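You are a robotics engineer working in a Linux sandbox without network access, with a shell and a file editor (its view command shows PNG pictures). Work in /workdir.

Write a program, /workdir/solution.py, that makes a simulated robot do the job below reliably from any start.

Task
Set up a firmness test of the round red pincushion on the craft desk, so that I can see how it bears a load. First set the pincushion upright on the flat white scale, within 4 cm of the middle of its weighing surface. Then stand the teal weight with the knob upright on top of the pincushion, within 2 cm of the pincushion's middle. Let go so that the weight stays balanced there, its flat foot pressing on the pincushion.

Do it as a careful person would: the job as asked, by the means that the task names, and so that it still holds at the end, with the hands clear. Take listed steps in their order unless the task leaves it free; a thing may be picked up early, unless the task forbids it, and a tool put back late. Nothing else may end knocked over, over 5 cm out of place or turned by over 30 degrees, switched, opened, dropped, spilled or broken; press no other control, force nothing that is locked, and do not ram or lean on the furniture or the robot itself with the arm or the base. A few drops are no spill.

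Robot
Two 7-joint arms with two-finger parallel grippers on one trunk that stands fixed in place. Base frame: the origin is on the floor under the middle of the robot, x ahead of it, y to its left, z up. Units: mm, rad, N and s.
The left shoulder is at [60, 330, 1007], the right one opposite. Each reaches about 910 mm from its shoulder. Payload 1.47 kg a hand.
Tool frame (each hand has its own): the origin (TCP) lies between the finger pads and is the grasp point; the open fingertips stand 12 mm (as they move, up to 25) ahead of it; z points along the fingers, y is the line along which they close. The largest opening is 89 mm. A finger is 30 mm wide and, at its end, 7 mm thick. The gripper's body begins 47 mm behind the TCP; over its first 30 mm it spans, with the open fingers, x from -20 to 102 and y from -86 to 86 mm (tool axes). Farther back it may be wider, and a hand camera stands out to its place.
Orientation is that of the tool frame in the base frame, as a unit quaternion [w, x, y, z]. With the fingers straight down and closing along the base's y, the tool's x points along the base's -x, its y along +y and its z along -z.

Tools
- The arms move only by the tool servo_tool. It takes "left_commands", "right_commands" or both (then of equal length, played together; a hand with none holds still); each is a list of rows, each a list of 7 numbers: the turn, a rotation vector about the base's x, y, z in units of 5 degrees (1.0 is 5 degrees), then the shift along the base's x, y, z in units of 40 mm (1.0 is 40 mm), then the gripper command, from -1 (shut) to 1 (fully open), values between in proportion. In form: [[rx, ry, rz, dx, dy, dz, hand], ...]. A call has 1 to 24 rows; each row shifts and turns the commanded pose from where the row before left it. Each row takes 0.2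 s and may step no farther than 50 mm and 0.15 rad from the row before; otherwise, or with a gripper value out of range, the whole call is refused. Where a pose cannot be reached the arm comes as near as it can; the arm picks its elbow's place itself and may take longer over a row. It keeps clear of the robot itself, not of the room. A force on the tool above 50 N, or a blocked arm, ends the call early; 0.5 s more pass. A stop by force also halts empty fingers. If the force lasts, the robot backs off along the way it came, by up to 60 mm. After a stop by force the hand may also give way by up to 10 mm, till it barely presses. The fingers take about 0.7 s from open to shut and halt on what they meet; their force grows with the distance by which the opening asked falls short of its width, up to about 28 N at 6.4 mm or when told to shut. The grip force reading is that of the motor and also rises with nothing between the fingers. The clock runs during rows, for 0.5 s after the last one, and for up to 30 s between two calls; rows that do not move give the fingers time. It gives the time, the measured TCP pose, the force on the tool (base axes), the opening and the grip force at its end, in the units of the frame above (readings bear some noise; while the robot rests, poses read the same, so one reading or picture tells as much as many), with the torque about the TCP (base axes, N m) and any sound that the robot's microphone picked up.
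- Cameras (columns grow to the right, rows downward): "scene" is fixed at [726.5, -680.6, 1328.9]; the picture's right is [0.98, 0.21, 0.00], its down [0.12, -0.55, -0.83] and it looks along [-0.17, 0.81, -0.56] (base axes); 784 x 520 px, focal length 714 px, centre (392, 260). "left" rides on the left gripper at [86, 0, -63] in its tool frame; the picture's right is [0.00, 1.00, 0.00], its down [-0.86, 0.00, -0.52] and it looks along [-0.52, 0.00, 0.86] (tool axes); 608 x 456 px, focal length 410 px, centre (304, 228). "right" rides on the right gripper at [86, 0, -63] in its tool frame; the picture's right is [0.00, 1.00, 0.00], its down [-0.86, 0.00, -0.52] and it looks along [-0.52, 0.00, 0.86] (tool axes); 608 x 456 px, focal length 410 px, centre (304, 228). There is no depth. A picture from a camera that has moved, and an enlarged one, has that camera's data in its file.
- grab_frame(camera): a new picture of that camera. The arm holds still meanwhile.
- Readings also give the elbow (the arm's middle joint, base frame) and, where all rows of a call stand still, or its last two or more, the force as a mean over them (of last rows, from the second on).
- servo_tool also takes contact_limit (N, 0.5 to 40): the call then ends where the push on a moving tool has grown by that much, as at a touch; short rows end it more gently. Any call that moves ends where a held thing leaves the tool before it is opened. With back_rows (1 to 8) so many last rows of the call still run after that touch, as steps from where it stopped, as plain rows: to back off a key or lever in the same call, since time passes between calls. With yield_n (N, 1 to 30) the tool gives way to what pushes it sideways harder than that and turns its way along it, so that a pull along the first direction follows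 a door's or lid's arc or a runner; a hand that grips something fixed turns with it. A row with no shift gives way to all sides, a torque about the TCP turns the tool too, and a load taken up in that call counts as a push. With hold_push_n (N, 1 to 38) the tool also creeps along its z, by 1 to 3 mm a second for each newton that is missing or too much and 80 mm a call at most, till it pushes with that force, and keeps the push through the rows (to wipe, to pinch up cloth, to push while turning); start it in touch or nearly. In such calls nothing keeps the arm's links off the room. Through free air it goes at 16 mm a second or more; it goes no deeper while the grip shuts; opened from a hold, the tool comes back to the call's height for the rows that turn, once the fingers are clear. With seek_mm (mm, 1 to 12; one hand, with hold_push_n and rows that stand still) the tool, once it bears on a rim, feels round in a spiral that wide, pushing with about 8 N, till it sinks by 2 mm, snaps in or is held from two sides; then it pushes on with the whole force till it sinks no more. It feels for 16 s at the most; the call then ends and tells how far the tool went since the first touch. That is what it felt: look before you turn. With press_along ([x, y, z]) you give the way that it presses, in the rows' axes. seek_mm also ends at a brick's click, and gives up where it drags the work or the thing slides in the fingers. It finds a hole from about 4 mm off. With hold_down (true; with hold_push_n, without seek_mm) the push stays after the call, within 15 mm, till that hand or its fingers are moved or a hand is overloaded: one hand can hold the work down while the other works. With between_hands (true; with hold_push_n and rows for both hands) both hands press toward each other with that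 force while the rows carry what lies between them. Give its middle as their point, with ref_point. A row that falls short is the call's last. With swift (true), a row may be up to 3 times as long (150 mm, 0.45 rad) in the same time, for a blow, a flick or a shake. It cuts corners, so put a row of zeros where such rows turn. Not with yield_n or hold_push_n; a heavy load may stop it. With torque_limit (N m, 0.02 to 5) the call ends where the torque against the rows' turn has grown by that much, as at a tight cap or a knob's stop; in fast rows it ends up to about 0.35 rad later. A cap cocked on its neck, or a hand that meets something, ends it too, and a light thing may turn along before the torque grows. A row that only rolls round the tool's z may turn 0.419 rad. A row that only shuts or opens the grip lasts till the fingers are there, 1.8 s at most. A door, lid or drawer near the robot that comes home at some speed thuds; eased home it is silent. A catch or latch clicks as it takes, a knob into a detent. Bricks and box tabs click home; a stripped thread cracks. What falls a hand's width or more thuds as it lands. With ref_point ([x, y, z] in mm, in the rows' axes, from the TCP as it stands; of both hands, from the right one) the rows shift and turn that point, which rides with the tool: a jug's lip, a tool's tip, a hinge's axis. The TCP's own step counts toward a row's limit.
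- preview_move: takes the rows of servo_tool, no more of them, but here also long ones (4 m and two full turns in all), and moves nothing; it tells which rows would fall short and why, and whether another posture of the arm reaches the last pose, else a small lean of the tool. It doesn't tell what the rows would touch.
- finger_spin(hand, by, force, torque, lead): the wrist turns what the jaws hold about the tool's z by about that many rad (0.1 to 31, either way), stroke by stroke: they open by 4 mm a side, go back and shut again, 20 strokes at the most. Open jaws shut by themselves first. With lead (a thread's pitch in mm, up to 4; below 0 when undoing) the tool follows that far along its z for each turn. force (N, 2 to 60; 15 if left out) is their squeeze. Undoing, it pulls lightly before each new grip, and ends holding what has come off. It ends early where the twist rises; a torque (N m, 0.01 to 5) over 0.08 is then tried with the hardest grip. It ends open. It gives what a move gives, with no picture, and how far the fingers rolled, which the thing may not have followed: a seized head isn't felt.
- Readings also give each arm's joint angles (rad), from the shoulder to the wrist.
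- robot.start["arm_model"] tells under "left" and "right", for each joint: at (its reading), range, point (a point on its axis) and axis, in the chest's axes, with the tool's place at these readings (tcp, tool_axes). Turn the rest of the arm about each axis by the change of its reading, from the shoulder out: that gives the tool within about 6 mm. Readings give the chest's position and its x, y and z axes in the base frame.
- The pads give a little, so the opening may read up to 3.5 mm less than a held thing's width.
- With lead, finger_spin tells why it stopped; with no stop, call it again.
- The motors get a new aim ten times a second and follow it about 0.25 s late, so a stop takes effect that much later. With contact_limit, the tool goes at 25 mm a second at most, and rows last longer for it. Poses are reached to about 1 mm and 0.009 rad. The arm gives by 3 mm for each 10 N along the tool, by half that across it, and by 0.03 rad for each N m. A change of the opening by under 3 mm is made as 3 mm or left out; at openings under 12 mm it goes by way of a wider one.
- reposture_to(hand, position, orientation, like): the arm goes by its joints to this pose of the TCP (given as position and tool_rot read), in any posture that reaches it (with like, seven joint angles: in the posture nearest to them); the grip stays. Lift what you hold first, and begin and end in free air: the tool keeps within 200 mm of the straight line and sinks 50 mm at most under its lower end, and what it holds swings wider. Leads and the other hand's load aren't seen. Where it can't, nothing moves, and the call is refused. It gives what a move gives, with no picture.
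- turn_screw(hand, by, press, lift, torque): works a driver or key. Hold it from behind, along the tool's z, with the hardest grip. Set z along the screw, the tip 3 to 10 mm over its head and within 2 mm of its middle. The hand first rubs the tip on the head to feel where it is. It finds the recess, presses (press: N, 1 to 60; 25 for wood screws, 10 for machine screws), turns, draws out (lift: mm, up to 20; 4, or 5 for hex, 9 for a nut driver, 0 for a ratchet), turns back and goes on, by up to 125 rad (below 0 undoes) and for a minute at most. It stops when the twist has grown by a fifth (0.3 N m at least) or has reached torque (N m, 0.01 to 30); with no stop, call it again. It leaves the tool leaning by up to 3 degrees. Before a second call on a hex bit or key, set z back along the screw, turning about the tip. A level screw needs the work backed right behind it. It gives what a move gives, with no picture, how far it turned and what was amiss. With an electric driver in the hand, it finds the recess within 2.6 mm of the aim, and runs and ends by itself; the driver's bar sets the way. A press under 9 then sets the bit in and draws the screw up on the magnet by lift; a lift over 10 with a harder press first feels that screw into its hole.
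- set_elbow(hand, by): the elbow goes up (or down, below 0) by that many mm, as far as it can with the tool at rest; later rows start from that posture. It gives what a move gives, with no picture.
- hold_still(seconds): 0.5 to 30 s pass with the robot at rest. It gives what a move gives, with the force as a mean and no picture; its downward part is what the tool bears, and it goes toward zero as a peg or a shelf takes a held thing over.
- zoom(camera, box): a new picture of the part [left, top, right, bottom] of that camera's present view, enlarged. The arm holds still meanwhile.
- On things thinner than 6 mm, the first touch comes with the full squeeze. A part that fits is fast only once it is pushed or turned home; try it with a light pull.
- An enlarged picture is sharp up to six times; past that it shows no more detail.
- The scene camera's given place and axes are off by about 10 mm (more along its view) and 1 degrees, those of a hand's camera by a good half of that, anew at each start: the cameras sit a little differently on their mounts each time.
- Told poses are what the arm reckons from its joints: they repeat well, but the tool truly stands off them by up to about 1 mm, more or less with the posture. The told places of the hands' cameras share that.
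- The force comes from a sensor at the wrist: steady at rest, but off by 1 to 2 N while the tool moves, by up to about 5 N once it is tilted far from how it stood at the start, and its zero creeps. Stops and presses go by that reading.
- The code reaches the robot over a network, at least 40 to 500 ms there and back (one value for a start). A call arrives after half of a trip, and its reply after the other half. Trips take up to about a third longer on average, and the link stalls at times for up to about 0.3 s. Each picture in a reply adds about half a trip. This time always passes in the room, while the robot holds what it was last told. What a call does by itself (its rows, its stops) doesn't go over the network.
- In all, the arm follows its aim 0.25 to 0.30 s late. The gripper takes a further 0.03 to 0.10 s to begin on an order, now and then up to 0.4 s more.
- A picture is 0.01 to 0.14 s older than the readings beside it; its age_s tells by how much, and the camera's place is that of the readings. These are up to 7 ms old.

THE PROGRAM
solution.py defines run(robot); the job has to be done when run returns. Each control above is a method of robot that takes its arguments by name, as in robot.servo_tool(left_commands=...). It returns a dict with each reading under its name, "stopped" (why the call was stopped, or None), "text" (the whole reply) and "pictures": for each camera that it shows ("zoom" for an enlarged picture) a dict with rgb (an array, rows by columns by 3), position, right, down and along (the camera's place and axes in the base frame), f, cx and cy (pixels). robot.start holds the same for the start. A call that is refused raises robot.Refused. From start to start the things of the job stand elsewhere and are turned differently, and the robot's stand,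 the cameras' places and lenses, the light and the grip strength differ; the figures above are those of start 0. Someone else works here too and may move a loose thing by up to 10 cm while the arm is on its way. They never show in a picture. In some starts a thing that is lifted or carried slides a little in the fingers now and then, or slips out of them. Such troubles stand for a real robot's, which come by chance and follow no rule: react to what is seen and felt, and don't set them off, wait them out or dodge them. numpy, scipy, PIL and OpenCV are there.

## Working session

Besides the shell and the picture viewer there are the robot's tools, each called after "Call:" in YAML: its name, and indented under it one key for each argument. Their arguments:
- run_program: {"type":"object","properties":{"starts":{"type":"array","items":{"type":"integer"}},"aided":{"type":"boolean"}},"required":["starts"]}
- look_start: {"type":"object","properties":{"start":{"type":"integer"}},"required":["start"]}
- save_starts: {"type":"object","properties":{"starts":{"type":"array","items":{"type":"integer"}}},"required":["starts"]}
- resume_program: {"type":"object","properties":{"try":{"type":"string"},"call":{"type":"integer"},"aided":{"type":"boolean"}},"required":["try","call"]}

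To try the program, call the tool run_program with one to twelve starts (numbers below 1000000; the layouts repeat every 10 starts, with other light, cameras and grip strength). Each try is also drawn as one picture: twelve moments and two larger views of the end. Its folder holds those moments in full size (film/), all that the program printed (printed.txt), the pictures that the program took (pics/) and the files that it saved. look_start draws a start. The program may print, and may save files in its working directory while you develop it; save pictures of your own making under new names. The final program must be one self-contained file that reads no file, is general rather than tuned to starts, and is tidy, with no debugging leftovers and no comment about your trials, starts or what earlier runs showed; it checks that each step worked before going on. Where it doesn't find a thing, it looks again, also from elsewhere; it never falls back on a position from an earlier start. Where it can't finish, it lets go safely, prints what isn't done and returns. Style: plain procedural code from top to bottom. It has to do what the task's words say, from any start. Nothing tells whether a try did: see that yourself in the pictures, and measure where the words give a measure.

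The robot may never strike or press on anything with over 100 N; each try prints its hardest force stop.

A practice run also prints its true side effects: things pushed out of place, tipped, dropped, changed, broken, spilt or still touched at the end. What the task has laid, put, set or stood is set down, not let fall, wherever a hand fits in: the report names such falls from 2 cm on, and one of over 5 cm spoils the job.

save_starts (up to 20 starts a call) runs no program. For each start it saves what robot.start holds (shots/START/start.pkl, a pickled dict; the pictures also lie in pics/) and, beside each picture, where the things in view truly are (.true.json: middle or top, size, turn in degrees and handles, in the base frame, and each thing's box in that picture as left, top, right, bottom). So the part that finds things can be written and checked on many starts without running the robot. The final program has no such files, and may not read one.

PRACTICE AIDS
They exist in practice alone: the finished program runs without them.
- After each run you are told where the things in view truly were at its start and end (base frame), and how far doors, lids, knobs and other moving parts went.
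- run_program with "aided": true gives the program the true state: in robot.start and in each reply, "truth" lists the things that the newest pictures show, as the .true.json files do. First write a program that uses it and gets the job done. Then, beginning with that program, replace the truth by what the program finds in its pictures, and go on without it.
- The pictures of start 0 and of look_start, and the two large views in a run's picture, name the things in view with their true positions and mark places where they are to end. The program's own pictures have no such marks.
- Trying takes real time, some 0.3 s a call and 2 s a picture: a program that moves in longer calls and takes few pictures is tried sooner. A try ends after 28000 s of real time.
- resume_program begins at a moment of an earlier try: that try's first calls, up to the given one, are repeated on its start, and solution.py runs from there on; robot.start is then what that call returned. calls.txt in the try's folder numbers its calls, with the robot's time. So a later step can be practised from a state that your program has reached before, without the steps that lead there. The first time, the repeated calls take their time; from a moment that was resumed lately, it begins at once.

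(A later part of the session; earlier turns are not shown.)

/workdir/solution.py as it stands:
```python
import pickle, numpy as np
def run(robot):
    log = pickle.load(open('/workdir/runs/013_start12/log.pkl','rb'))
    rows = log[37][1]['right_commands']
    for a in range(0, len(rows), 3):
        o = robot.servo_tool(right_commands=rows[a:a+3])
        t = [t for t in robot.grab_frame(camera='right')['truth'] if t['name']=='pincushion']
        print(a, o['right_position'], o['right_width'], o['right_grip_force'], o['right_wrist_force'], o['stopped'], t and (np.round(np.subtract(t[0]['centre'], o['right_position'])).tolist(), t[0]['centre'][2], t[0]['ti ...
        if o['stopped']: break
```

```bash
cd /workdir && cat my/build.sh && bash my/build.sh my/dbg.py && wc -l my/final.py solution.py && python -c "import ast;ast.parse(open('solution.py').read())" && sed -n 1,420p my/final.py
```

```text
cd /workdir/my/src; cat p1_head.py p2_see.py p3_move.py p4_plan.py p5_work.py p9_begin.py p9_run.py > ../final.py
cd /workdir; cat my/final.py "$@" > solution.py; python -m py_compile solution.py; wc -l my/final.py
1040 my/final.py
  1040 my/final.py
  1078 solution.py
  2118 total
"""Stand the red pincushion on the white scale, then stand the teal weight on the pincushion.

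Lengths are in mm and places in the base frame. A round thing is known by its foot (the middle
of its underside) and its axis. Every round of the work begins with a look at how things stand,
so a thing that has been moved or has slipped out of the hand is found and taken again.
"""
from itertools import takewhile
from types import SimpleNamespace as Record

import cv2
import numpy as np
from scipy.optimize import least_squares
from scipy.spatial.transform import Rotation

UP = np.array([0.0, 0.0, 1.0])
FLAT = np.array([1.0, 1.0, 0.0])
FINGERS_DOWN = np.diag([1.0, -1.0, -1.0])

# A grip holds a thing at this height on its axis by the point "pad" of the tool frame. The fingers
# come up with the width "opening", are told to go to "closing", and stop within the range "held".
BELLY_GRIP = Record(height=34.0, pad=(0.0, 0.0, 0.0), opening=89.0, closing=55.0, held=(45.0, 80.0))
MIDDLE_GRIP = Record(height=24.0, pad=(0.0, 0.0, 9.0), opening=89.0, closing=50.0, held=(45.0, 80.0))
PINCH_GRIP = Record(height=40.0, pad=(15.0, 0.0, 21.0), opening=89.0, closing=51.0, held=(45.0, 80.0))
KNOB_GRIP = Record(height=31.5, pad=(-6.0, 0.0, 16.0), opening=40.0, closing=0.0, held=(9.0, 26.0))
RIM_GRIP = Record(height=5.0, pad=(0.0, 0.0, 13.0), opening=70.0, closing=0.0, held=(15.0, 56.0))

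# The things. A profile lists (radius, height) pairs of one convex part. In a picture a colour ends
# "fringe" pixels inside the true outline, and a good fit misses the outline by less than "rough" mm.
# A thing that leans by less than "tipping" falls back on its foot.
CUSHION = dict(name="pincushion", colour="red", radius=38.8, height=48.0, fringe=0.9, rough=1.3,
               profiles=[[(24.9, 0), (38.8, 14.7), (38.8, 33.3), (24, 48)]],
               tipping=np.radians(40), standing_grip=BELLY_GRIP, toppled_grip=MIDDLE_GRIP)
WEIGHT = dict(name="teal weight", colour="teal", radius=25.5, height=38.0, fringe=0.9, rough=0.6,
              profiles=[[(24, 0), (25.5, 2), (25.5, 8.3), (22.5, 10.8), (8, 15)],
                        [(7.5, 14), (6, 30)], [(6, 28), (9, 31), (4, 38)]],
              tipping=np.radians(58), standing_grip=KNOB_GRIP, toppled_grip=RIM_GRIP)
OTHER_WEIGHT = dict(WEIGHT, name="yellow weight", colour="yellow")
CUSHION_LEAF = [(13.8, 48.2)]
LEAF_FRINGE = 1.8
CUSHION_CROWN = [(14, 48), (22, 62)]   # the leaf and the pins
SCALE_HALF = np.array([110.0, 85.0])
SCALE_HEIGHT = 18.0
PAN_OFFSET = 18.0        # from the scale's middle to the pan's, away from the display

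# The robot.
OPEN = 89.0
TOOL_LENGTH = 247.0      # from the wrist's middle to the TCP
WRIST_OFFSET = 76.0
ARM_LENGTH = 649.0
FARTHEST = 980.0         # things farther than this from both shoulders are none of the job's
PARK = np.array([360.0, 250.0, 1085.0])
TURNS = np.radians([0, 15, -15, 30, -30, 50, -50, 70, -70, 90, -90])   # of the hand from the arm's direction
TILTS = np.radians([0, 10, 20, 25, 30, 35, 40, 45, 50, 55, 60])
LONGEST_TILT = np.radians(58.5)   # the fingertips get farthest over the desk with this one
RIGHTING_TILTS = np.radians([-35, -25, -15, -5, 35, 45, 55, 65])

# The work.
LEVELS = (670.0, 1000.0)  # heights at which a thing on a desk may stand
ROUNDS = 20
NEARBY = 130.0           # how far from its last place a thing is looked for first
TRAVEL_HEIGHT = 190.0    # of the empty hand over the desk
CARRY_GAP = 20.0         # between a carried thing and whatever it passes
PINCH_SHORT = 24         # how far short of the pincushion's middle a pinch may still hold
SLIDE = 70               # how far a pinched pincushion is drawn over the desk, where there is room
PAN_TOLERANCE = 22.0
STACK_TOLERANCE = 11.0
UPRIGHT = np.radians(10)


# ---------------------------------------------------------------- geometry

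def rings(profile, count=32):
    """Points on the body of revolution with these (radius, height) pairs."""
    angle = np.linspace(0, 2 * np.pi, count, endpoint=False)
    return np.vstack([np.column_stack([r * np.cos(angle), r * np.sin(angle), np.full(count, z)])
                      for r, z in profile])


def heading(angle):
    return np.array([np.cos(angle), np.sin(angle), 0.0])


def bearing(vector):
    return np.arctan2(vector[1], vector[0])


def wrap(angle):
    return (angle + np.pi) % (2 * np.pi) - np.pi


def span(vectors):
    """Length as seen from above."""
    return np.linalg.norm(vectors[..., :2], axis=-1)


def lean(axis):
    return np.arccos(np.clip(axis[2], -1, 1))


def leaning(axis):
    """The shortest rotation that turns an upright thing's axis into this one."""
    return Rotation.from_rotvec(lean(axis) * heading(bearing(axis) + np.pi / 2)).as_matrix()


def tool_axes(yaw, tilt, roll=0.0):
    """Fingers down and the camera toward yaw, then the fingertips tilted toward yaw."""
    return Rotation.from_euler("ZYX", [yaw, -tilt, roll]).as_matrix() @ FINGERS_DOWN


def toppled(thing):
    return lean(thing.axis) > thing.tipping


def middle(thing):
    return thing.foot + thing.axis * thing.height / 2


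def body(thing, foot, axis):
    return foot + np.vstack(thing.parts) @ leaning(axis).T


def finger_points(width, side):
    """Corners of one finger with its links, in the tool frame."""
    tip = np.interp(width, [20, 58, OPEN], [25, 21, 12])
    return np.array([[x, side * (width / 2 + y), z] for x in (-15, 15)
                     for z, thickness in ((tip, 7), (tip - 18, 15), (-25, 32), (-47, 41))
                     for y in (0, thickness)])


def pan_middle(job):
    return job.scale.middle - PAN_OFFSET * heading(job.scale.angle)


def nearest_hand(job, place):
    return min(job.hands, key=lambda hand: span(place - hand.shoulder))


# ---------------------------------------------------------------- pictures

def grow(mask, size):
    return cv2.dilate(mask, np.ones((size, size), np.uint8))


def colour_masks(rgb):
    smooth = cv2.GaussianBlur(rgb, (0, 0), 1).astype(np.float32) / 255
    hue, saturation, value = cv2.split(cv2.cvtColor(smooth, cv2.COLOR_RGB2HSV))
    masks = dict(red=((hue > 340) | (hue < 11)) & (saturation > 0.3) & (value > 0.1),
                 wood=(hue > 12) & (hue < 38) & (saturation > 0.3) & (value > 0.2),
                 yellow=(hue > 41) & (hue < 66) & (saturation > 0.4) & (value > 0.2),
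                 green=(hue > 68) & (hue < 155) & (saturation > 0.17) & (value > 0.08),
                 teal=(hue > 160) & (hue < 210) & (saturation > 0.25) & (value > 0.08),
                 white=(saturation < 0.2) & (value > 0.5))
    masks["dark"] = value < 0.55 * (np.median(value[masks["wood"]]) if masks["wood"].any() else 0.5)
    kernel = np.ones((3, 3), np.uint8)
    return {name: cv2.morphologyEx(mask.astype(np.uint8), cv2.MORPH_OPEN, kernel)
            for name, mask in masks.items()}


def project(view, points):
    local = (points - view.position) @ view.axes
    return view.centre + view.f * local[..., :2] / np.maximum(local[..., 2:], 1.0)


def shows(view, colour, points):
    """For each point: whether it is in sight, and whether it shows this colour there."""
    pixels = np.round(project(view, points)).astype(int)
    column = np.clip(pixels[..., 0], 0, view.blind.shape[1] - 1)
    row = np.clip(pixels[..., 1], 0, view.blind.shape[0] - 1)
    in_sight = view.blind[row, column] == 0
    return in_sight, in_sight & (view.masks[colour][row, column] > 0)


def off_outline(view, parts, pixels):
    """Signed distance of the pixels from the joint outline of convex parts, given by their points."""
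    distances = []
    for part in parts:
        corners = project(view, part)
        hull = corners[cv2.convexHull(corners.astype(np.float32), returnPoints=False)[:, 0]]
        edges = np.roll(hull, -1, axis=0) - hull
        normals = edges[:, ::-1] * [1, -1] / np.maximum(span(edges), 1e-9)[:, None]
        distances.append((pixels @ normals.T - (hull * normals).sum(axis=1)).max(axis=1))
    return np.min(distances, axis=0)


def picture_axes(picture):
    return np.column_stack([picture["right"], picture["down"], picture["along"]])


def mounted(hand, error):
    """The hand's camera in the tool frame, with the mount's error (shift, turn) put right."""
    told = hand.camera
    return Record(position=told.position + error[:3], f=told.f, centre=told.centre,
                  axes=Rotation.from_rotvec(error[3:] / 100).as_matrix() @ told.axes)


def rough_mount_error(hand, edge):
    """Of all likely shifts of the camera, the one that lays the open fingers' outline best on the edges seen."""
    corners = np.array([[-15.3, 44.3, 0], [-15.3, 44.3, 11], [13.5, 44.3, 12.2], [15, 50.5, 11], [15.3, 50.5, -15]])
    outline = np.linspace(corners[:-1], corners[1:], 8).reshape(-1, 3)
    shifts = np.stack(np.meshgrid(*[np.arange(-26.0, 27, 2)] * 3), axis=-1).reshape(-1, 3)
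    pixels = project(hand.camera, np.vstack([outline, outline * [1, -1, 1]]) - shifts[:, None]).astype(np.float32)
    nearness = np.maximum(10 - cv2.distanceTransform(1 - edge, cv2.DIST_L2, 3), 0)
    scores = cv2.remap(nearness, pixels, None, cv2.INTER_LINEAR).mean(axis=1)
    return np.r_[shifts[np.argmax(scores - np.linalg.norm(shifts, axis=1) / 50)], 0, 0, 0]


def calibrate(hand, masks):
    """Find the mount's error from the edges of the open fingers; keep the best-founded result."""
    fingers = [np.array([[x * half, side * y, z] for x in (-1, 1) for y in (44.3, 50.5)
                         for half, z in ((13.5, 12.2), (15.3, 10.4), (15.3, -30))]) for side in (-1, 1)]
    solid = grow(cv2.erode(masks["dark"], np.ones((13, 13), np.uint8)), 21)
    backed = grow((masks["wood"] | masks["white"]) & (1 - masks["dark"]), 5)
    rim = masks["dark"] - cv2.erode(masks["dark"], cv2.getStructuringElement(cv2.MORPH_CROSS, (3, 3)))
    edge = (rim & solid & backed)[:-4]
    edges, error = np.argwhere(edge)[::3, ::-1].astype(float), rough_mount_error(hand, edge)
    for gate in (10, 5, 3):
        camera = mounted(hand, error)
        left, right = project(camera, np.array([[15, -51.5, 0], [15, 51.5, 0]]))[:, 0]
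        inner = (edges[:, 0] > left) & (edges[:, 0] < right)
        pixels = edges[inner & (np.abs(off_outline(camera, fingers, edges)) < gate)]
        error = least_squares(lambda e: np.r_[off_outline(mounted(hand, e), fingers, pixels),
                                              e * [0.75, 0.75, 0.75, 6, 6, 6]],
                              error, loss="soft_l1", max_nfev=30).x
    on_right = np.count_nonzero(pixels[:, 0] > (left + right) / 2)
    support = min(on_right, len(pixels) - on_right)
    if support > hand.support:
        hand.mount_error, hand.support = error, support


def make_view(job, camera, picture):
    """A picture's colour masks, its camera, and where the border or a finger hides the room."""
    view = Record(position=np.array(picture["position"], float), axes=picture_axes(picture),
                  f=picture["f"], centre=np.array([picture["cx"], picture["cy"]]),
                  masks=colour_masks(picture["rgb"]), blind=np.ones(picture["rgb"].shape[:2], np.uint8))
    view.blind[3:-3, 3:-3] = 0
    for hand in job.hands:
        if hand.name == camera:
            width = job.readings[f"{camera}_width"]
            if width > OPEN - 1.5:
                calibrate(hand, view.masks)
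            true = mounted(hand, hand.mount_error)
            tool = view.axes @ hand.camera.axes.T
            view.position = view.position + tool @ (true.position - hand.camera.position)
            view.axes = tool @ true.axes
            for side in (-1, 1):
                hull = cv2.convexHull(project(true, finger_points(width, side)).astype(np.int32))
                cv2.fillConvexPoly(view.blind, hull, 1)
                cv2.polylines(view.blind, [hull], True, 1, 17)
    job.views.append(view)
    return view


def look(job, camera):
    return make_view(job, camera, job.robot.grab_frame(camera=camera)["pictures"][camera])


# ---------------------------------------------------------------- finding things in pictures

def outer_edge(contour, hidden, count):
    """Pixels spread over the contour's outer edge where nothing hides it, and the share left in sight."""
    radius = cv2.minEnclosingCircle(contour)[1]
    band = cv2.polylines(np.zeros_like(hidden), [cv2.convexHull(contour)], True, 1, int(radius / 6) + 2)
    edge = contour[band[contour[:, 0, 1], contour[:, 0, 0]] > 0, 0]
    free = edge[hidden[edge[:, 1], edge[:, 0]] == 0]
    if len(free) < count:
        return None, 0.0
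    return free[np.linspace(0, len(free) - 1, count).astype(int)].astype(float), len(free) / len(edge)


def patches(mask, least_area):
    contours = cv2.findContours(mask, cv2.RETR_EXTERNAL, cv2.CHAIN_APPROX_NONE)[0]
    return [contour for contour in contours if cv2.contourArea(contour) >= least_area]


def fit(thing, sightings, foot, axis, level_doubt, may_lean=False):
    """Move the thing's shape onto the outlines seen. Gives foot, axis and the misfit in mm."""
    centre, turned = foot + axis * thing.height / 2, leaning(axis)
    leaf = rings(CUSHION_LEAF)

    def pose(change):
        rotation = turned @ Rotation.from_rotvec([*change[3:] / 30, 0]).as_matrix() if may_lean else turned
        return centre + change[:3] - rotation[:, 2] * thing.height / 2, rotation

    def misses(change):
        base, rotation = pose(change)
        parts, found = [base + part @ rotation.T for part in thing.parts], []
        for seen in sightings:
            pixel = (centre - seen.view.position) @ seen.view.axes[:, 2] / seen.view.f
            found.append(pixel * (off_outline(seen.view, parts, seen.outline) + thing.fringe))
            if seen.leaf is not None:
                found.append(pixel * (off_outline(seen.view, [base + leaf @ rotation.T], seen.leaf) + LEAF_FRINGE))
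        return np.concatenate(found)

    doubt = np.array([100, 100, level_doubt, 30, 30][:5 if may_lean else 3])
    change = least_squares(lambda c: np.r_[misses(c), 2 * c / doubt], np.zeros(len(doubt)),
                           loss="soft_l1", f_scale=0.7, max_nfev=30, xtol=1e-3).x
    base, rotation = pose(change)
    return base, rotation[:, 2], np.mean(np.minimum(np.abs(misses(change)), 10))


def sightings_of(job, thing, view, near=None):
    """Patches in the picture that may be the thing (at about the place near), the likeliest first."""
    is_cushion = thing is job.cushion
    hidden = view.blind | grow(view.masks["teal"], 9) if is_cushion else view.blind
    ground = view.masks["wood"] | view.masks["white"] | (0 if is_cushion else view.masks["red"])
    level = job.desk if near is None else near[2]
    found = []
    for contour in patches(view.masks[thing.colour], 150):
        centre, radius = cv2.minEnclosingCircle(contour)
        ray = view.axes @ [*(centre - view.centre) / view.f, 1]
        sized = view.f * thing.radius / (radius + thing.fringe)
        depth = sized if level is None else (level + thing.height / 2 - view.position[2]) / min(ray[2], -0.05)
        foot = view.position + depth * ray - UP * thing.height / 2
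        if not 0.6 < depth / sized < 1.5 or span(foot - nearest_hand(job, foot).shoulder) > FARTHEST:
            continue
        if (near is not None and span(foot - near) > NEARBY) or not LEVELS[0] < foot[2] < LEVELS[1]:
            continue
        outline, whole = outer_edge(contour, hidden, 40)
        if outline is None:
            continue
        patch = cv2.fillConvexPoly(np.zeros_like(hidden), cv2.convexHull(contour), 1)
        leaves = patches(view.masks["green"] & patch, 0.08 * radius ** 2) if is_cushion else []
        leaf = outer_edge(max(leaves, key=cv2.contourArea), hidden, 12)[0] if leaves else None
        seen = Record(view=view, outline=outline, leaf=leaf, whole=whole)
        seen.foot, _, seen.misfit = fit(thing, [seen], foot, UP, 100 if level is None else 5 if near is None else 15)
        around = (grow(patch, 21) > grow(patch, 9)) & (view.blind == 0)
        seen.cost = seen.misfit + 6 * (1 - ground[around].sum() / max(around.sum(), 1))
        if is_cushion and near is None and leaf is None:
            seen.cost += 2
        if seen.cost < (5.5 if near is None else 9):
            found.append(seen)
    return sorted(found, key=lambda seen: seen.cost)


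def crown_signs(view, foot, axis):
    """How much speaks for the pincushion's top at this end: its colours there, or else that it is hidden."""
    corners = project(view, foot + rings(CUSHION_CROWN) @ leaning(axis).T)
    crown = cv2.fillConvexPoly(np.zeros_like(view.blind), cv2.convexHull(corners.astype(np.int32)), 1)
    colours = view.masks["green"] | view.masks["yellow"] | view.masks["teal"]
    return np.count_nonzero(crown & colours) + axis @ (foot - view.position) / 30


def locate_in_pair(job, thing, views, near):
    """Place and lean of the thing from two pictures. False unless they agree with its shape."""
    sightings = [seen for view in views for seen in sightings_of(job, thing, view, near)[:1]]
    if len(sightings) < 2 or min(seen.whole for seen in sightings) < 0.4:
        return False
    centre = np.mean([seen.foot for seen in sightings], axis=0) + UP * thing.height / 2
    fits = [fit(thing, sightings, centre - UP * thing.height / 2, UP, 60, may_lean=True)]
    if fits[0][2] > thing.rough or lean(fits[0][1]) > UPRIGHT:
        for tip in np.radians([35, 90, 125]):
            for turn in np.radians(range(0, 360, 60)):
                axis = UP * np.cos(tip) + heading(turn) * np.sin(tip)
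                fits.append(fit(thing, sightings, centre - axis * thing.height / 2, axis, 60, may_lean=True))
    foot, axis, misfit = min(fits, key=lambda one: one[2] + 0.05 * lean(one[1]))
    if misfit > 2.2:
        return False
    if lean(axis) < UPRIGHT:
        foot, axis, _ = fit(thing, sightings, foot, UP, 60)
    if thing is job.cushion:
        foot, axis = max((foot, axis), (foot + axis * thing.height, -axis),
                         key=lambda end: sum(crown_signs(view, *end) for view in views))
    thing.foot, thing.axis, thing.measured = foot, axis, True
    return True


def relocate(job, thing, view, level_doubt):
    """Bring the thing's place up to date from one near picture. Gives its shift, or None if unseen."""
    for seen in sightings_of(job, thing, view, thing.foot):
        start = (seen.foot - thing.axis * thing.height / 2) * FLAT + UP * thing.foot[2]
        foot, _, misfit = fit(thing, [seen], start, thing.axis, level_doubt)
        if misfit < 2.2 and seen.whole > 0.3:
            shift, thing.foot = np.linalg.norm(foot - thing.foot), foot
            return shift
    return None


def notice(job, view, busy=None):
    """Note the things that stand plainly in the picture and have not been measured lately."""
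    for thing in job.things:
        if thing is not busy and not thing.measured:
            for seen in sightings_of(job, thing, view, thing.foot)[:1]:
                if seen.misfit < 1.8 and seen.whole > 0.75 and seen.cost < 3.5:
                    thing.foot, thing.axis = seen.foot, UP


def match_scale(job, view, known=None, cell=5.0):
    """The best place for a white rectangle of the scale's size with wood around it, near the known one."""
    centre, size = (np.array([600.0, 0.0]), (500, 1000)) if known is None else (known.middle, (260, 260))
    xs, ys = (centre[i] + np.arange(-size[i], size[i] + 1, cell) for i in (0, 1))
    grid = np.stack(np.meshgrid(xs, ys, job.desk + SCALE_HEIGHT, indexing="ij"), axis=-1)[:, :, 0]
    white = 1.0 * shows(view, "white", grid)[1] - shows(view, "wood", grid)[1]
    offsets = np.stack(np.meshgrid(*[np.arange(-165, 166, cell)] * 2, indexing="ij"), axis=-1)
    best = None
    for turn in np.radians(np.arange(-90, 90, 3) if known is None else np.arange(-45, 46, 3)):
        angle = turn + (known.angle if known else 0)
        gap = (np.abs(offsets @ tool_axes(angle, 0)[:2, :2]) - SCALE_HALF).max(axis=-1)
        inside, border = np.clip(0.5 - gap / cell, 0, 1), np.clip(0.5 - (gap - 25) / cell, 0, 1)
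        border -= inside
        inner = cv2.filter2D(white, -1, inside / inside.sum(), borderType=cv2.BORDER_CONSTANT)
        outer = cv2.filter2D(white, -1, -border / border.sum(), borderType=cv2.BORDER_CONSTANT)
        score = np.minimum(inner, outer) + inner + outer
        if known:
            score = inner + outer - span(grid - known.middle) / 2500 - abs(turn) / 15
        at = np.unravel_index(score.argmax(), score.shape)
        if best is None or score[at] > best.score:
            best = Record(score=score[at], middle=grid[at], angle=angle, inner=inner[at], outer=outer[at])
    return best


def on_scale(scale, along, across):
    """A grid of points on the scale's top, counted from its middle."""
    along, across = np.meshgrid(along, across)
    return scale.middle + np.outer(along, heading(scale.angle)) + np.outer(across, heading(scale.angle + np.pi / 2))


def display_side(scale, view):
    """Above 0 if the display and the button lie toward the scale's angle, below 0 if opposite."""
    view.masks["covered"] = grow(view.masks["red"] | view.masks["teal"] | view.masks["wood"], 21)
    marked = []
```

```bash
cd /workdir && sed -n 421,760p my/final.py
```

```text
    for end in (1, -1):
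        strip = on_scale(scale, end * np.arange(72, 101, 2), np.arange(-70, 71, 2))
        in_sight, covered = shows(view, "covered", strip)
        marked.append(np.mean(in_sight & ~covered & ~shows(view, "white", strip)[1]))
    return marked[0] - marked[1]


def scale_gone(scale, view):
    """Whether bare desk shows where the scale ought to be."""
    top = on_scale(scale, *(np.arange(15 - half, half - 14, 5) for half in SCALE_HALF))
    return np.mean(shows(view, "wood", top)[1]) > 0.04


# ---------------------------------------------------------------- moving

def rotation_of(quaternion):
    return Rotation.from_quat([*quaternion[1:], quaternion[0]]).as_matrix()


def tool_pose(job, hand):
    return np.array(job.readings[f"{hand.name}_position"]), rotation_of(job.readings[f"{hand.name}_tool_rot"])


def wrist_angles(hand, position, rotation):
    """Yaw, tilt and roll of a tool pose; the yaw lies within half a turn of the arm's own direction."""
    yaw, pitch, roll = Rotation.from_matrix(rotation @ FINGERS_DOWN).as_euler("ZYX")
    outward = bearing(position - hand.shoulder)
    return np.array([outward + wrap(yaw - outward), -pitch, roll])


def waypoints(job, hand, poses, step, turn=0.13):
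    """Poses one row apart that lead from where the tool is through the given ones."""
    position, rotation = tool_pose(job, hand)
    angles, way = wrist_angles(hand, position, rotation), []
    for end, end_rotation in poses:
        shift, change = end - position, wrist_angles(hand, end, end_rotation) - angles
        count = int(np.ceil(max(1, np.linalg.norm(shift) / step, np.abs(change).sum() / turn) - 0.05))
        way += [(position + shift * k / count, tool_axes(*(angles + change * k / count))) for k in range(1, count + 1)]
        position, angles = end, angles + change
    return way


def commands(job, hand, way, width):
    """The rows for these waypoints, as the argument of servo_tool or preview_move."""
    rows = []
    for (position, rotation), (end, end_rotation) in zip([tool_pose(job, hand), *way], way):
        turn = Rotation.from_matrix(end_rotation @ rotation.T).as_rotvec() / np.radians(5)
        rows.append([*turn.tolist(), *((end - position) / 40).tolist(), 2 * width / OPEN - 1])
    return {f"{hand.name}_commands": rows}


def move(job, hand, poses, width, step=40.0, **limits):
    """Lead the tool through the poses, going on where it lags. True if it came to the end without a stop."""
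    way, lags, hand.parked = poses, 0, False
    while way and lags < 3:
        way = waypoints(job, hand, way, step)
        job.readings = job.robot.servo_tool(**commands(job, hand, way[:24], width), **limits)
        if job.readings["stopped"]:
            return False
        gaps = [np.linalg.norm(tool_pose(job, hand)[0] - position) for position, _ in way[:24]]
        if gaps[-1] < 2.5:
            way = way[24:]
        else:
            way, lags = way[min(np.argmin(gaps) + 1, len(gaps) - 1):], lags + 1
    return np.linalg.norm(tool_pose(job, hand)[0] - poses[-1][0]) < 5


def set_fingers(job, hand, width):
    job.readings = job.robot.servo_tool(**{f"{hand.name}_commands": [[0] * 6 + [2 * width / OPEN - 1]] * 3})


def holding(job, hand, grip):
    width, force = job.readings[f"{hand.name}_width"], job.readings[f"{hand.name}_grip_force"]
    return grip.held[0] < width < grip.held[1] and force > 3


def swing(job, hand, position, rotation):
    """Take the empty hand to a pose over the top of everything, into a posture with the elbow up."""
    here, now = tool_pose(job, hand)
    safe = min(here[2], position[2]) if job.desk is None else job.desk + TRAVEL_HEIGHT
    if here[2] < safe - 5 or job.readings[f"{hand.name}_width"] < OPEN - 3:
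        move(job, hand, [(here + UP * max(safe - here[2], 0), now)], OPEN)
    high, outward = position + UP * max(safe - position[2], 0), bearing(position - hand.shoulder)
    twist = wrist_angles(hand, position, rotation)[0] - outward
    like = [hand.senses[0] * outward, 0.3, 0.0, 2.0, 0.0, 0.6, hand.senses[1] * twist]
    hand.parked = False
    try:
        job.readings = job.robot.reposture_to(hand=hand.name, position=high.tolist(), like=[float(q) for q in like],
                                              orientation=np.roll(Rotation.from_matrix(rotation).as_quat(), 1).tolist())
    except job.robot.Refused:
        return move(job, hand, [(high, rotation), (position, rotation)], OPEN)
    if job.readings["stopped"]:
        return False
    return high[2] == position[2] or move(job, hand, [(position, rotation)], OPEN)


def park(job, hand):
    if not hand.parked:
        swing(job, hand, PARK * [1, hand.side, 1], tool_axes(0, 0))
        hand.parked = True


def make_way(job, hand):
    for other in job.hands:
        if other is not hand:
            park(job, other)


def travel(job, hand, position, rotation):
    make_way(job, hand)
    return swing(job, hand, position, rotation)


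def let_go(job, hand, width):
    """Open the fingers and draw them back the way they came."""
    if abs(job.readings[f"{hand.name}_width"] - width) > 2:
        set_fingers(job, hand, width)
    position, rotation = tool_pose(job, hand)
    move(job, hand, [(position - 75 * rotation[:, 2], rotation)], width, step=15)


# ---------------------------------------------------------------- looking

def look_at(job, place, aside, height):
    """A picture of the place from above and from this far aside, toward the robot's middle."""
    at_work = [hand for hand in job.hands if not hand.parked and span(place - hand.shoulder) < 830]
    hand = at_work[0] if at_work else nearest_hand(job, place)
    yaw = bearing(place - hand.shoulder)
    rotation = tool_axes(yaw, np.radians(np.interp(span(place - hand.shoulder), [550, 760, 900], [15, 25, 45])))
    ray = rotation @ hand.camera.axes @ [0, -0.08, 1]
    camera = place + height * ray / ray[2] - aside * hand.side * heading(yaw + np.pi / 2)
    travel(job, hand, camera - rotation @ hand.camera.position, rotation)
    return look(job, hand.name)


def overviews(job):
    """Pictures of the desk, as many as are asked for: the scene camera's, then each hand's."""
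    for hand in job.hands:
        park(job, hand)
    yield look(job, "scene")
    for hand in job.hands:
        for yaw in np.radians([10, -35, 55]) * hand.side:
            travel(job, hand, hand.home * FLAT + UP * PARK[2], tool_axes(yaw, np.radians(55)))
            yield look(job, hand.name)


def measure(job, thing, guess):
    """Look at the guessed place from two sides. True if the thing is there."""
    views, desk = [], job.desk
    if desk is None:
        job.desk = guess[2]
    for aside in (-80, 115):
        views.append(look_at(job, guess, aside, 275))
        sightings = sightings_of(job, thing, views[-1], guess)
        if not sightings:
            break
        guess = sightings[0].foot
    found = len(views) == 2 and locate_in_pair(job, thing, views, guess)
    job.desk = body(thing, thing.foot, thing.axis)[:, 2].min() if found and desk is None else desk
    if found:
        for other in job.things:
            if not other.measured and other.foot is not None and span(other.foot - guess) < NEARBY:
                locate_in_pair(job, other, views, other.foot)
        for view in job.views if desk is None else views:
            notice(job, view)
    return found


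def find(job, thing):
    """Measure the thing where it was last, or else wherever a search shows something like it."""
    if thing.measured or (thing.foot is not None and measure(job, thing, thing.foot)):
        return True
    for view in overviews(job):
        for seen in sightings_of(job, thing, view)[:2]:
            if measure(job, thing, seen.foot):
                return True
    return False


def measure_scale(job, guess):
    """Look at the guessed place from above. True if the scale is there."""
    for _ in range(2):
        view = look_at(job, guess.middle, 0, 340)
        notice(job, view)
        found = match_scale(job, view, guess)
        if found.inner < 0.45 or found.outer < 0.3:
            return False
        shift, guess = span(found.middle - guess.middle), found
        if shift < 45:
            break
    if display_side(guess, view) < -0.01:
        guess.angle = wrap(guess.angle + np.pi)
    job.scale = guess
    return True


def find_scale(job):
    """Measure the scale where it was last, or else wherever a search shows something like it."""
    if job.scale is not None and measure_scale(job, job.scale):
        return True
    for view in overviews(job):
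        guess = match_scale(job, view)
        if guess.inner > 0.35 and guess.outer > 0.2 and measure_scale(job, guess):
            return True
    return False


# ---------------------------------------------------------------- planning

def hand_points(width):
    """Points all over the fingers, the palm, the camera and the wrist, in the tool frame."""
    points = []
    for side in (-1, 1):
        corners = finger_points(width, side)
        points += [corners, corners[:8] * [0, 1, 1], (corners[:-2] + corners[2:]) / 2]
    for box in ([(-20, 20), (-width / 2 - 41, width / 2 + 41), (-77, -47)], [(20, 102), (-22, 22), (-85, -47)],
                [(-45, 45), (-60, 60), (-250, -77)], [(-62, -45), (-18, 18), (-135, -90)]):
        ticks = [np.linspace(low, high, int((high - low) / 30) + 2) for low, high in box]
        points.append(np.stack(np.meshgrid(*ticks), axis=-1).reshape(-1, 3))
    return np.vstack(points)


def obstacles(job, points, busy):
    """For the scale and each thing but the busy one: the points' level distance from it, and its top."""
    local = np.abs((points - job.scale.middle) @ tool_axes(job.scale.angle, 0)[:, :2]) - SCALE_HALF
    yield span(np.maximum(local, 0)), job.scale.middle[2]
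    for thing in job.things:
        if thing is not busy and thing.foot is not None:
            shape = body(thing, thing.foot, thing.axis)
            top = max(shape[:, 2].max(), job.desk + thing.height)
            yield span(points - middle(thing)) - span(shape - middle(thing)).max(), top


def bare_desk(job, places, radius):
    """For each place: whether the pictures so far mostly showed plain wood all around it."""
    points = (places * FLAT + UP * job.desk)[:, None] + rings([(radius, 0), (radius / 2, 0)], 10)
    in_sight, wood = np.sum([shows(view, "wood", points) for view in job.views], axis=0)
    return (wood >= 0.5 * np.maximum(in_sight, 1)).all(axis=1)


def reach_left(hand, position, rotation):
    """How much farther the arm could stretch at this pose."""
    to_wrist = position - TOOL_LENGTH * rotation[:, 2] - hand.shoulder
    along = to_wrist @ rotation[:, 2]
    return ARM_LENGTH - np.hypot(along, np.linalg.norm(to_wrist - along * rotation[:, 2]) - WRIST_OFFSET)


def grip_pose(job, hand, thing, foot, axis, rotation, grip=None):
    """The pose that grips the thing there with the tool so turned, and its merit. None if it won't do."""
    grip = grip or (thing.toppled_grip if toppled(thing) else thing.standing_grip)
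    floor = body(thing, foot, axis)[:, 2].min()
    position = foot + grip.height * axis - rotation @ grip.pad
    reach = min(reach_left(hand, position + UP * rise, rotation) for rise in (0, 25))
    twist = abs(np.degrees(wrist_angles(hand, position, rotation)[0] - bearing(position - hand.shoulder)))
    if reach < 2 or twist > 160:
        return None
    points = position + hand_points(grip.opening) @ rotation.T
    points = np.vstack([points - back * rotation[:, 2] for back in (0, 15, 45)])
    room = min((np.maximum(gap, points[:, 2] - top).min() for gap, top in obstacles(job, points, thing)
                if top > floor + 6), default=np.inf)
    if room < 1 or points[:, 2].min() < floor + 1:
        return None
    cramped = max(420 - span(position - TOOL_LENGTH * rotation[:, 2] - hand.shoulder), 0)
    merit = min(reach, 30) + 3 * min(room, 15) - twist / 6 - cramped / 5
    return Record(position=position, rotation=rotation, axis=axis, grip=grip, merit=merit)


def best(poses):
    return max(filter(None, poses), key=lambda pose: pose.merit, default=None)


def turned_tools(hand, place, tilt):
    return [tool_axes(bearing(place - hand.shoulder) + turn, tilt) for turn in TURNS]


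def place_pose(job, hand, thing, pick, goal, tilt):
    """The best pose with this tilt in which the thing, picked up so, rests on the goal."""
    poses = []
    for rotation in turned_tools(hand, goal, tilt):
        axis = rotation @ pick.rotation.T @ pick.axis
        foot = goal - UP * body(thing, np.zeros(3), axis)[:, 2].min()
        poses.append(grip_pose(job, hand, thing, foot, axis, rotation))
    return best(poses)


def make_plan(job, hand, thing, pick, goal, tilt, drawback):
    place = pick and place_pose(job, hand, thing, pick, goal, tilt)
    return place and Record(hand=hand, grip=pick.grip, pick=pick, place=place, tilt=tilt, final=False,
                            merit=pick.merit + place.merit - drawback)


def ranked(plans):
    return sorted(filter(None, plans), key=lambda plan: -plan.merit)


def plans_between(job, thing, foot, axis, goal):
    """The ways for one hand to take a standing or leaning thing and stand it on the goal, the best first."""
    plans = []
    for hand in job.hands:
        for tilt in TILTS:
            pick = best(grip_pose(job, hand, thing, foot, axis, leaning(axis) @ rotation)
                        for rotation in turned_tools(hand, foot, tilt))
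            plans.append(make_plan(job, hand, thing, pick, goal, tilt, abs(np.degrees(tilt) - 30) / 2))
    return ranked(plans)


def plans_to_right(job, thing, goal):
    """The ways to grip a toppled thing across its rim and tip it up until it falls on its foot.

    What lies upside down is first laid on its side.
    """
    plans = []
    for hand in job.hands:
        for yaw in bearing(thing.axis) + np.array([0, np.pi]):
            for tilt in RIGHTING_TILTS:
                pick = grip_pose(job, hand, thing, thing.foot, thing.axis, tool_axes(yaw, tilt))
                for end_tilt in RIGHTING_TILTS if pick else []:
                    left = lean(tool_axes(yaw, end_tilt) @ pick.rotation.T @ thing.axis)
                    if left < max(thing.tipping, lean(thing.axis) - np.radians(80)):
                        plans.append(make_plan(job, hand, thing, pick, goal, end_tilt, np.degrees(left)))
    return ranked(plans)


def plans_to_fetch(job, thing, goal):
    """The ways to bring a toppled thing to the goal as it lies, gripped as squarely as may be."""
    plans = []
    for hand in job.hands:
        for tilt in TILTS[::2]:
            for rotation in turned_tools(hand, thing.foot, tilt):
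                pick = grip_pose(job, hand, thing, thing.foot, thing.axis, rotation)
                plans.append(make_plan(job, hand, thing, pick, goal, tilt, 150 * abs(rotation[:, 1] @ thing.axis)))
    return ranked(plans)


def plans_to_slide(job, thing):
    """The ways to pinch the near side of a pincushion that is out of reach, and draw it closer."""
    plans = []
    for hand in job.hands:
        outward = heading(bearing(thing.foot - hand.shoulder))
        rotation = tool_axes(bearing(outward), LONGEST_TILT)
```

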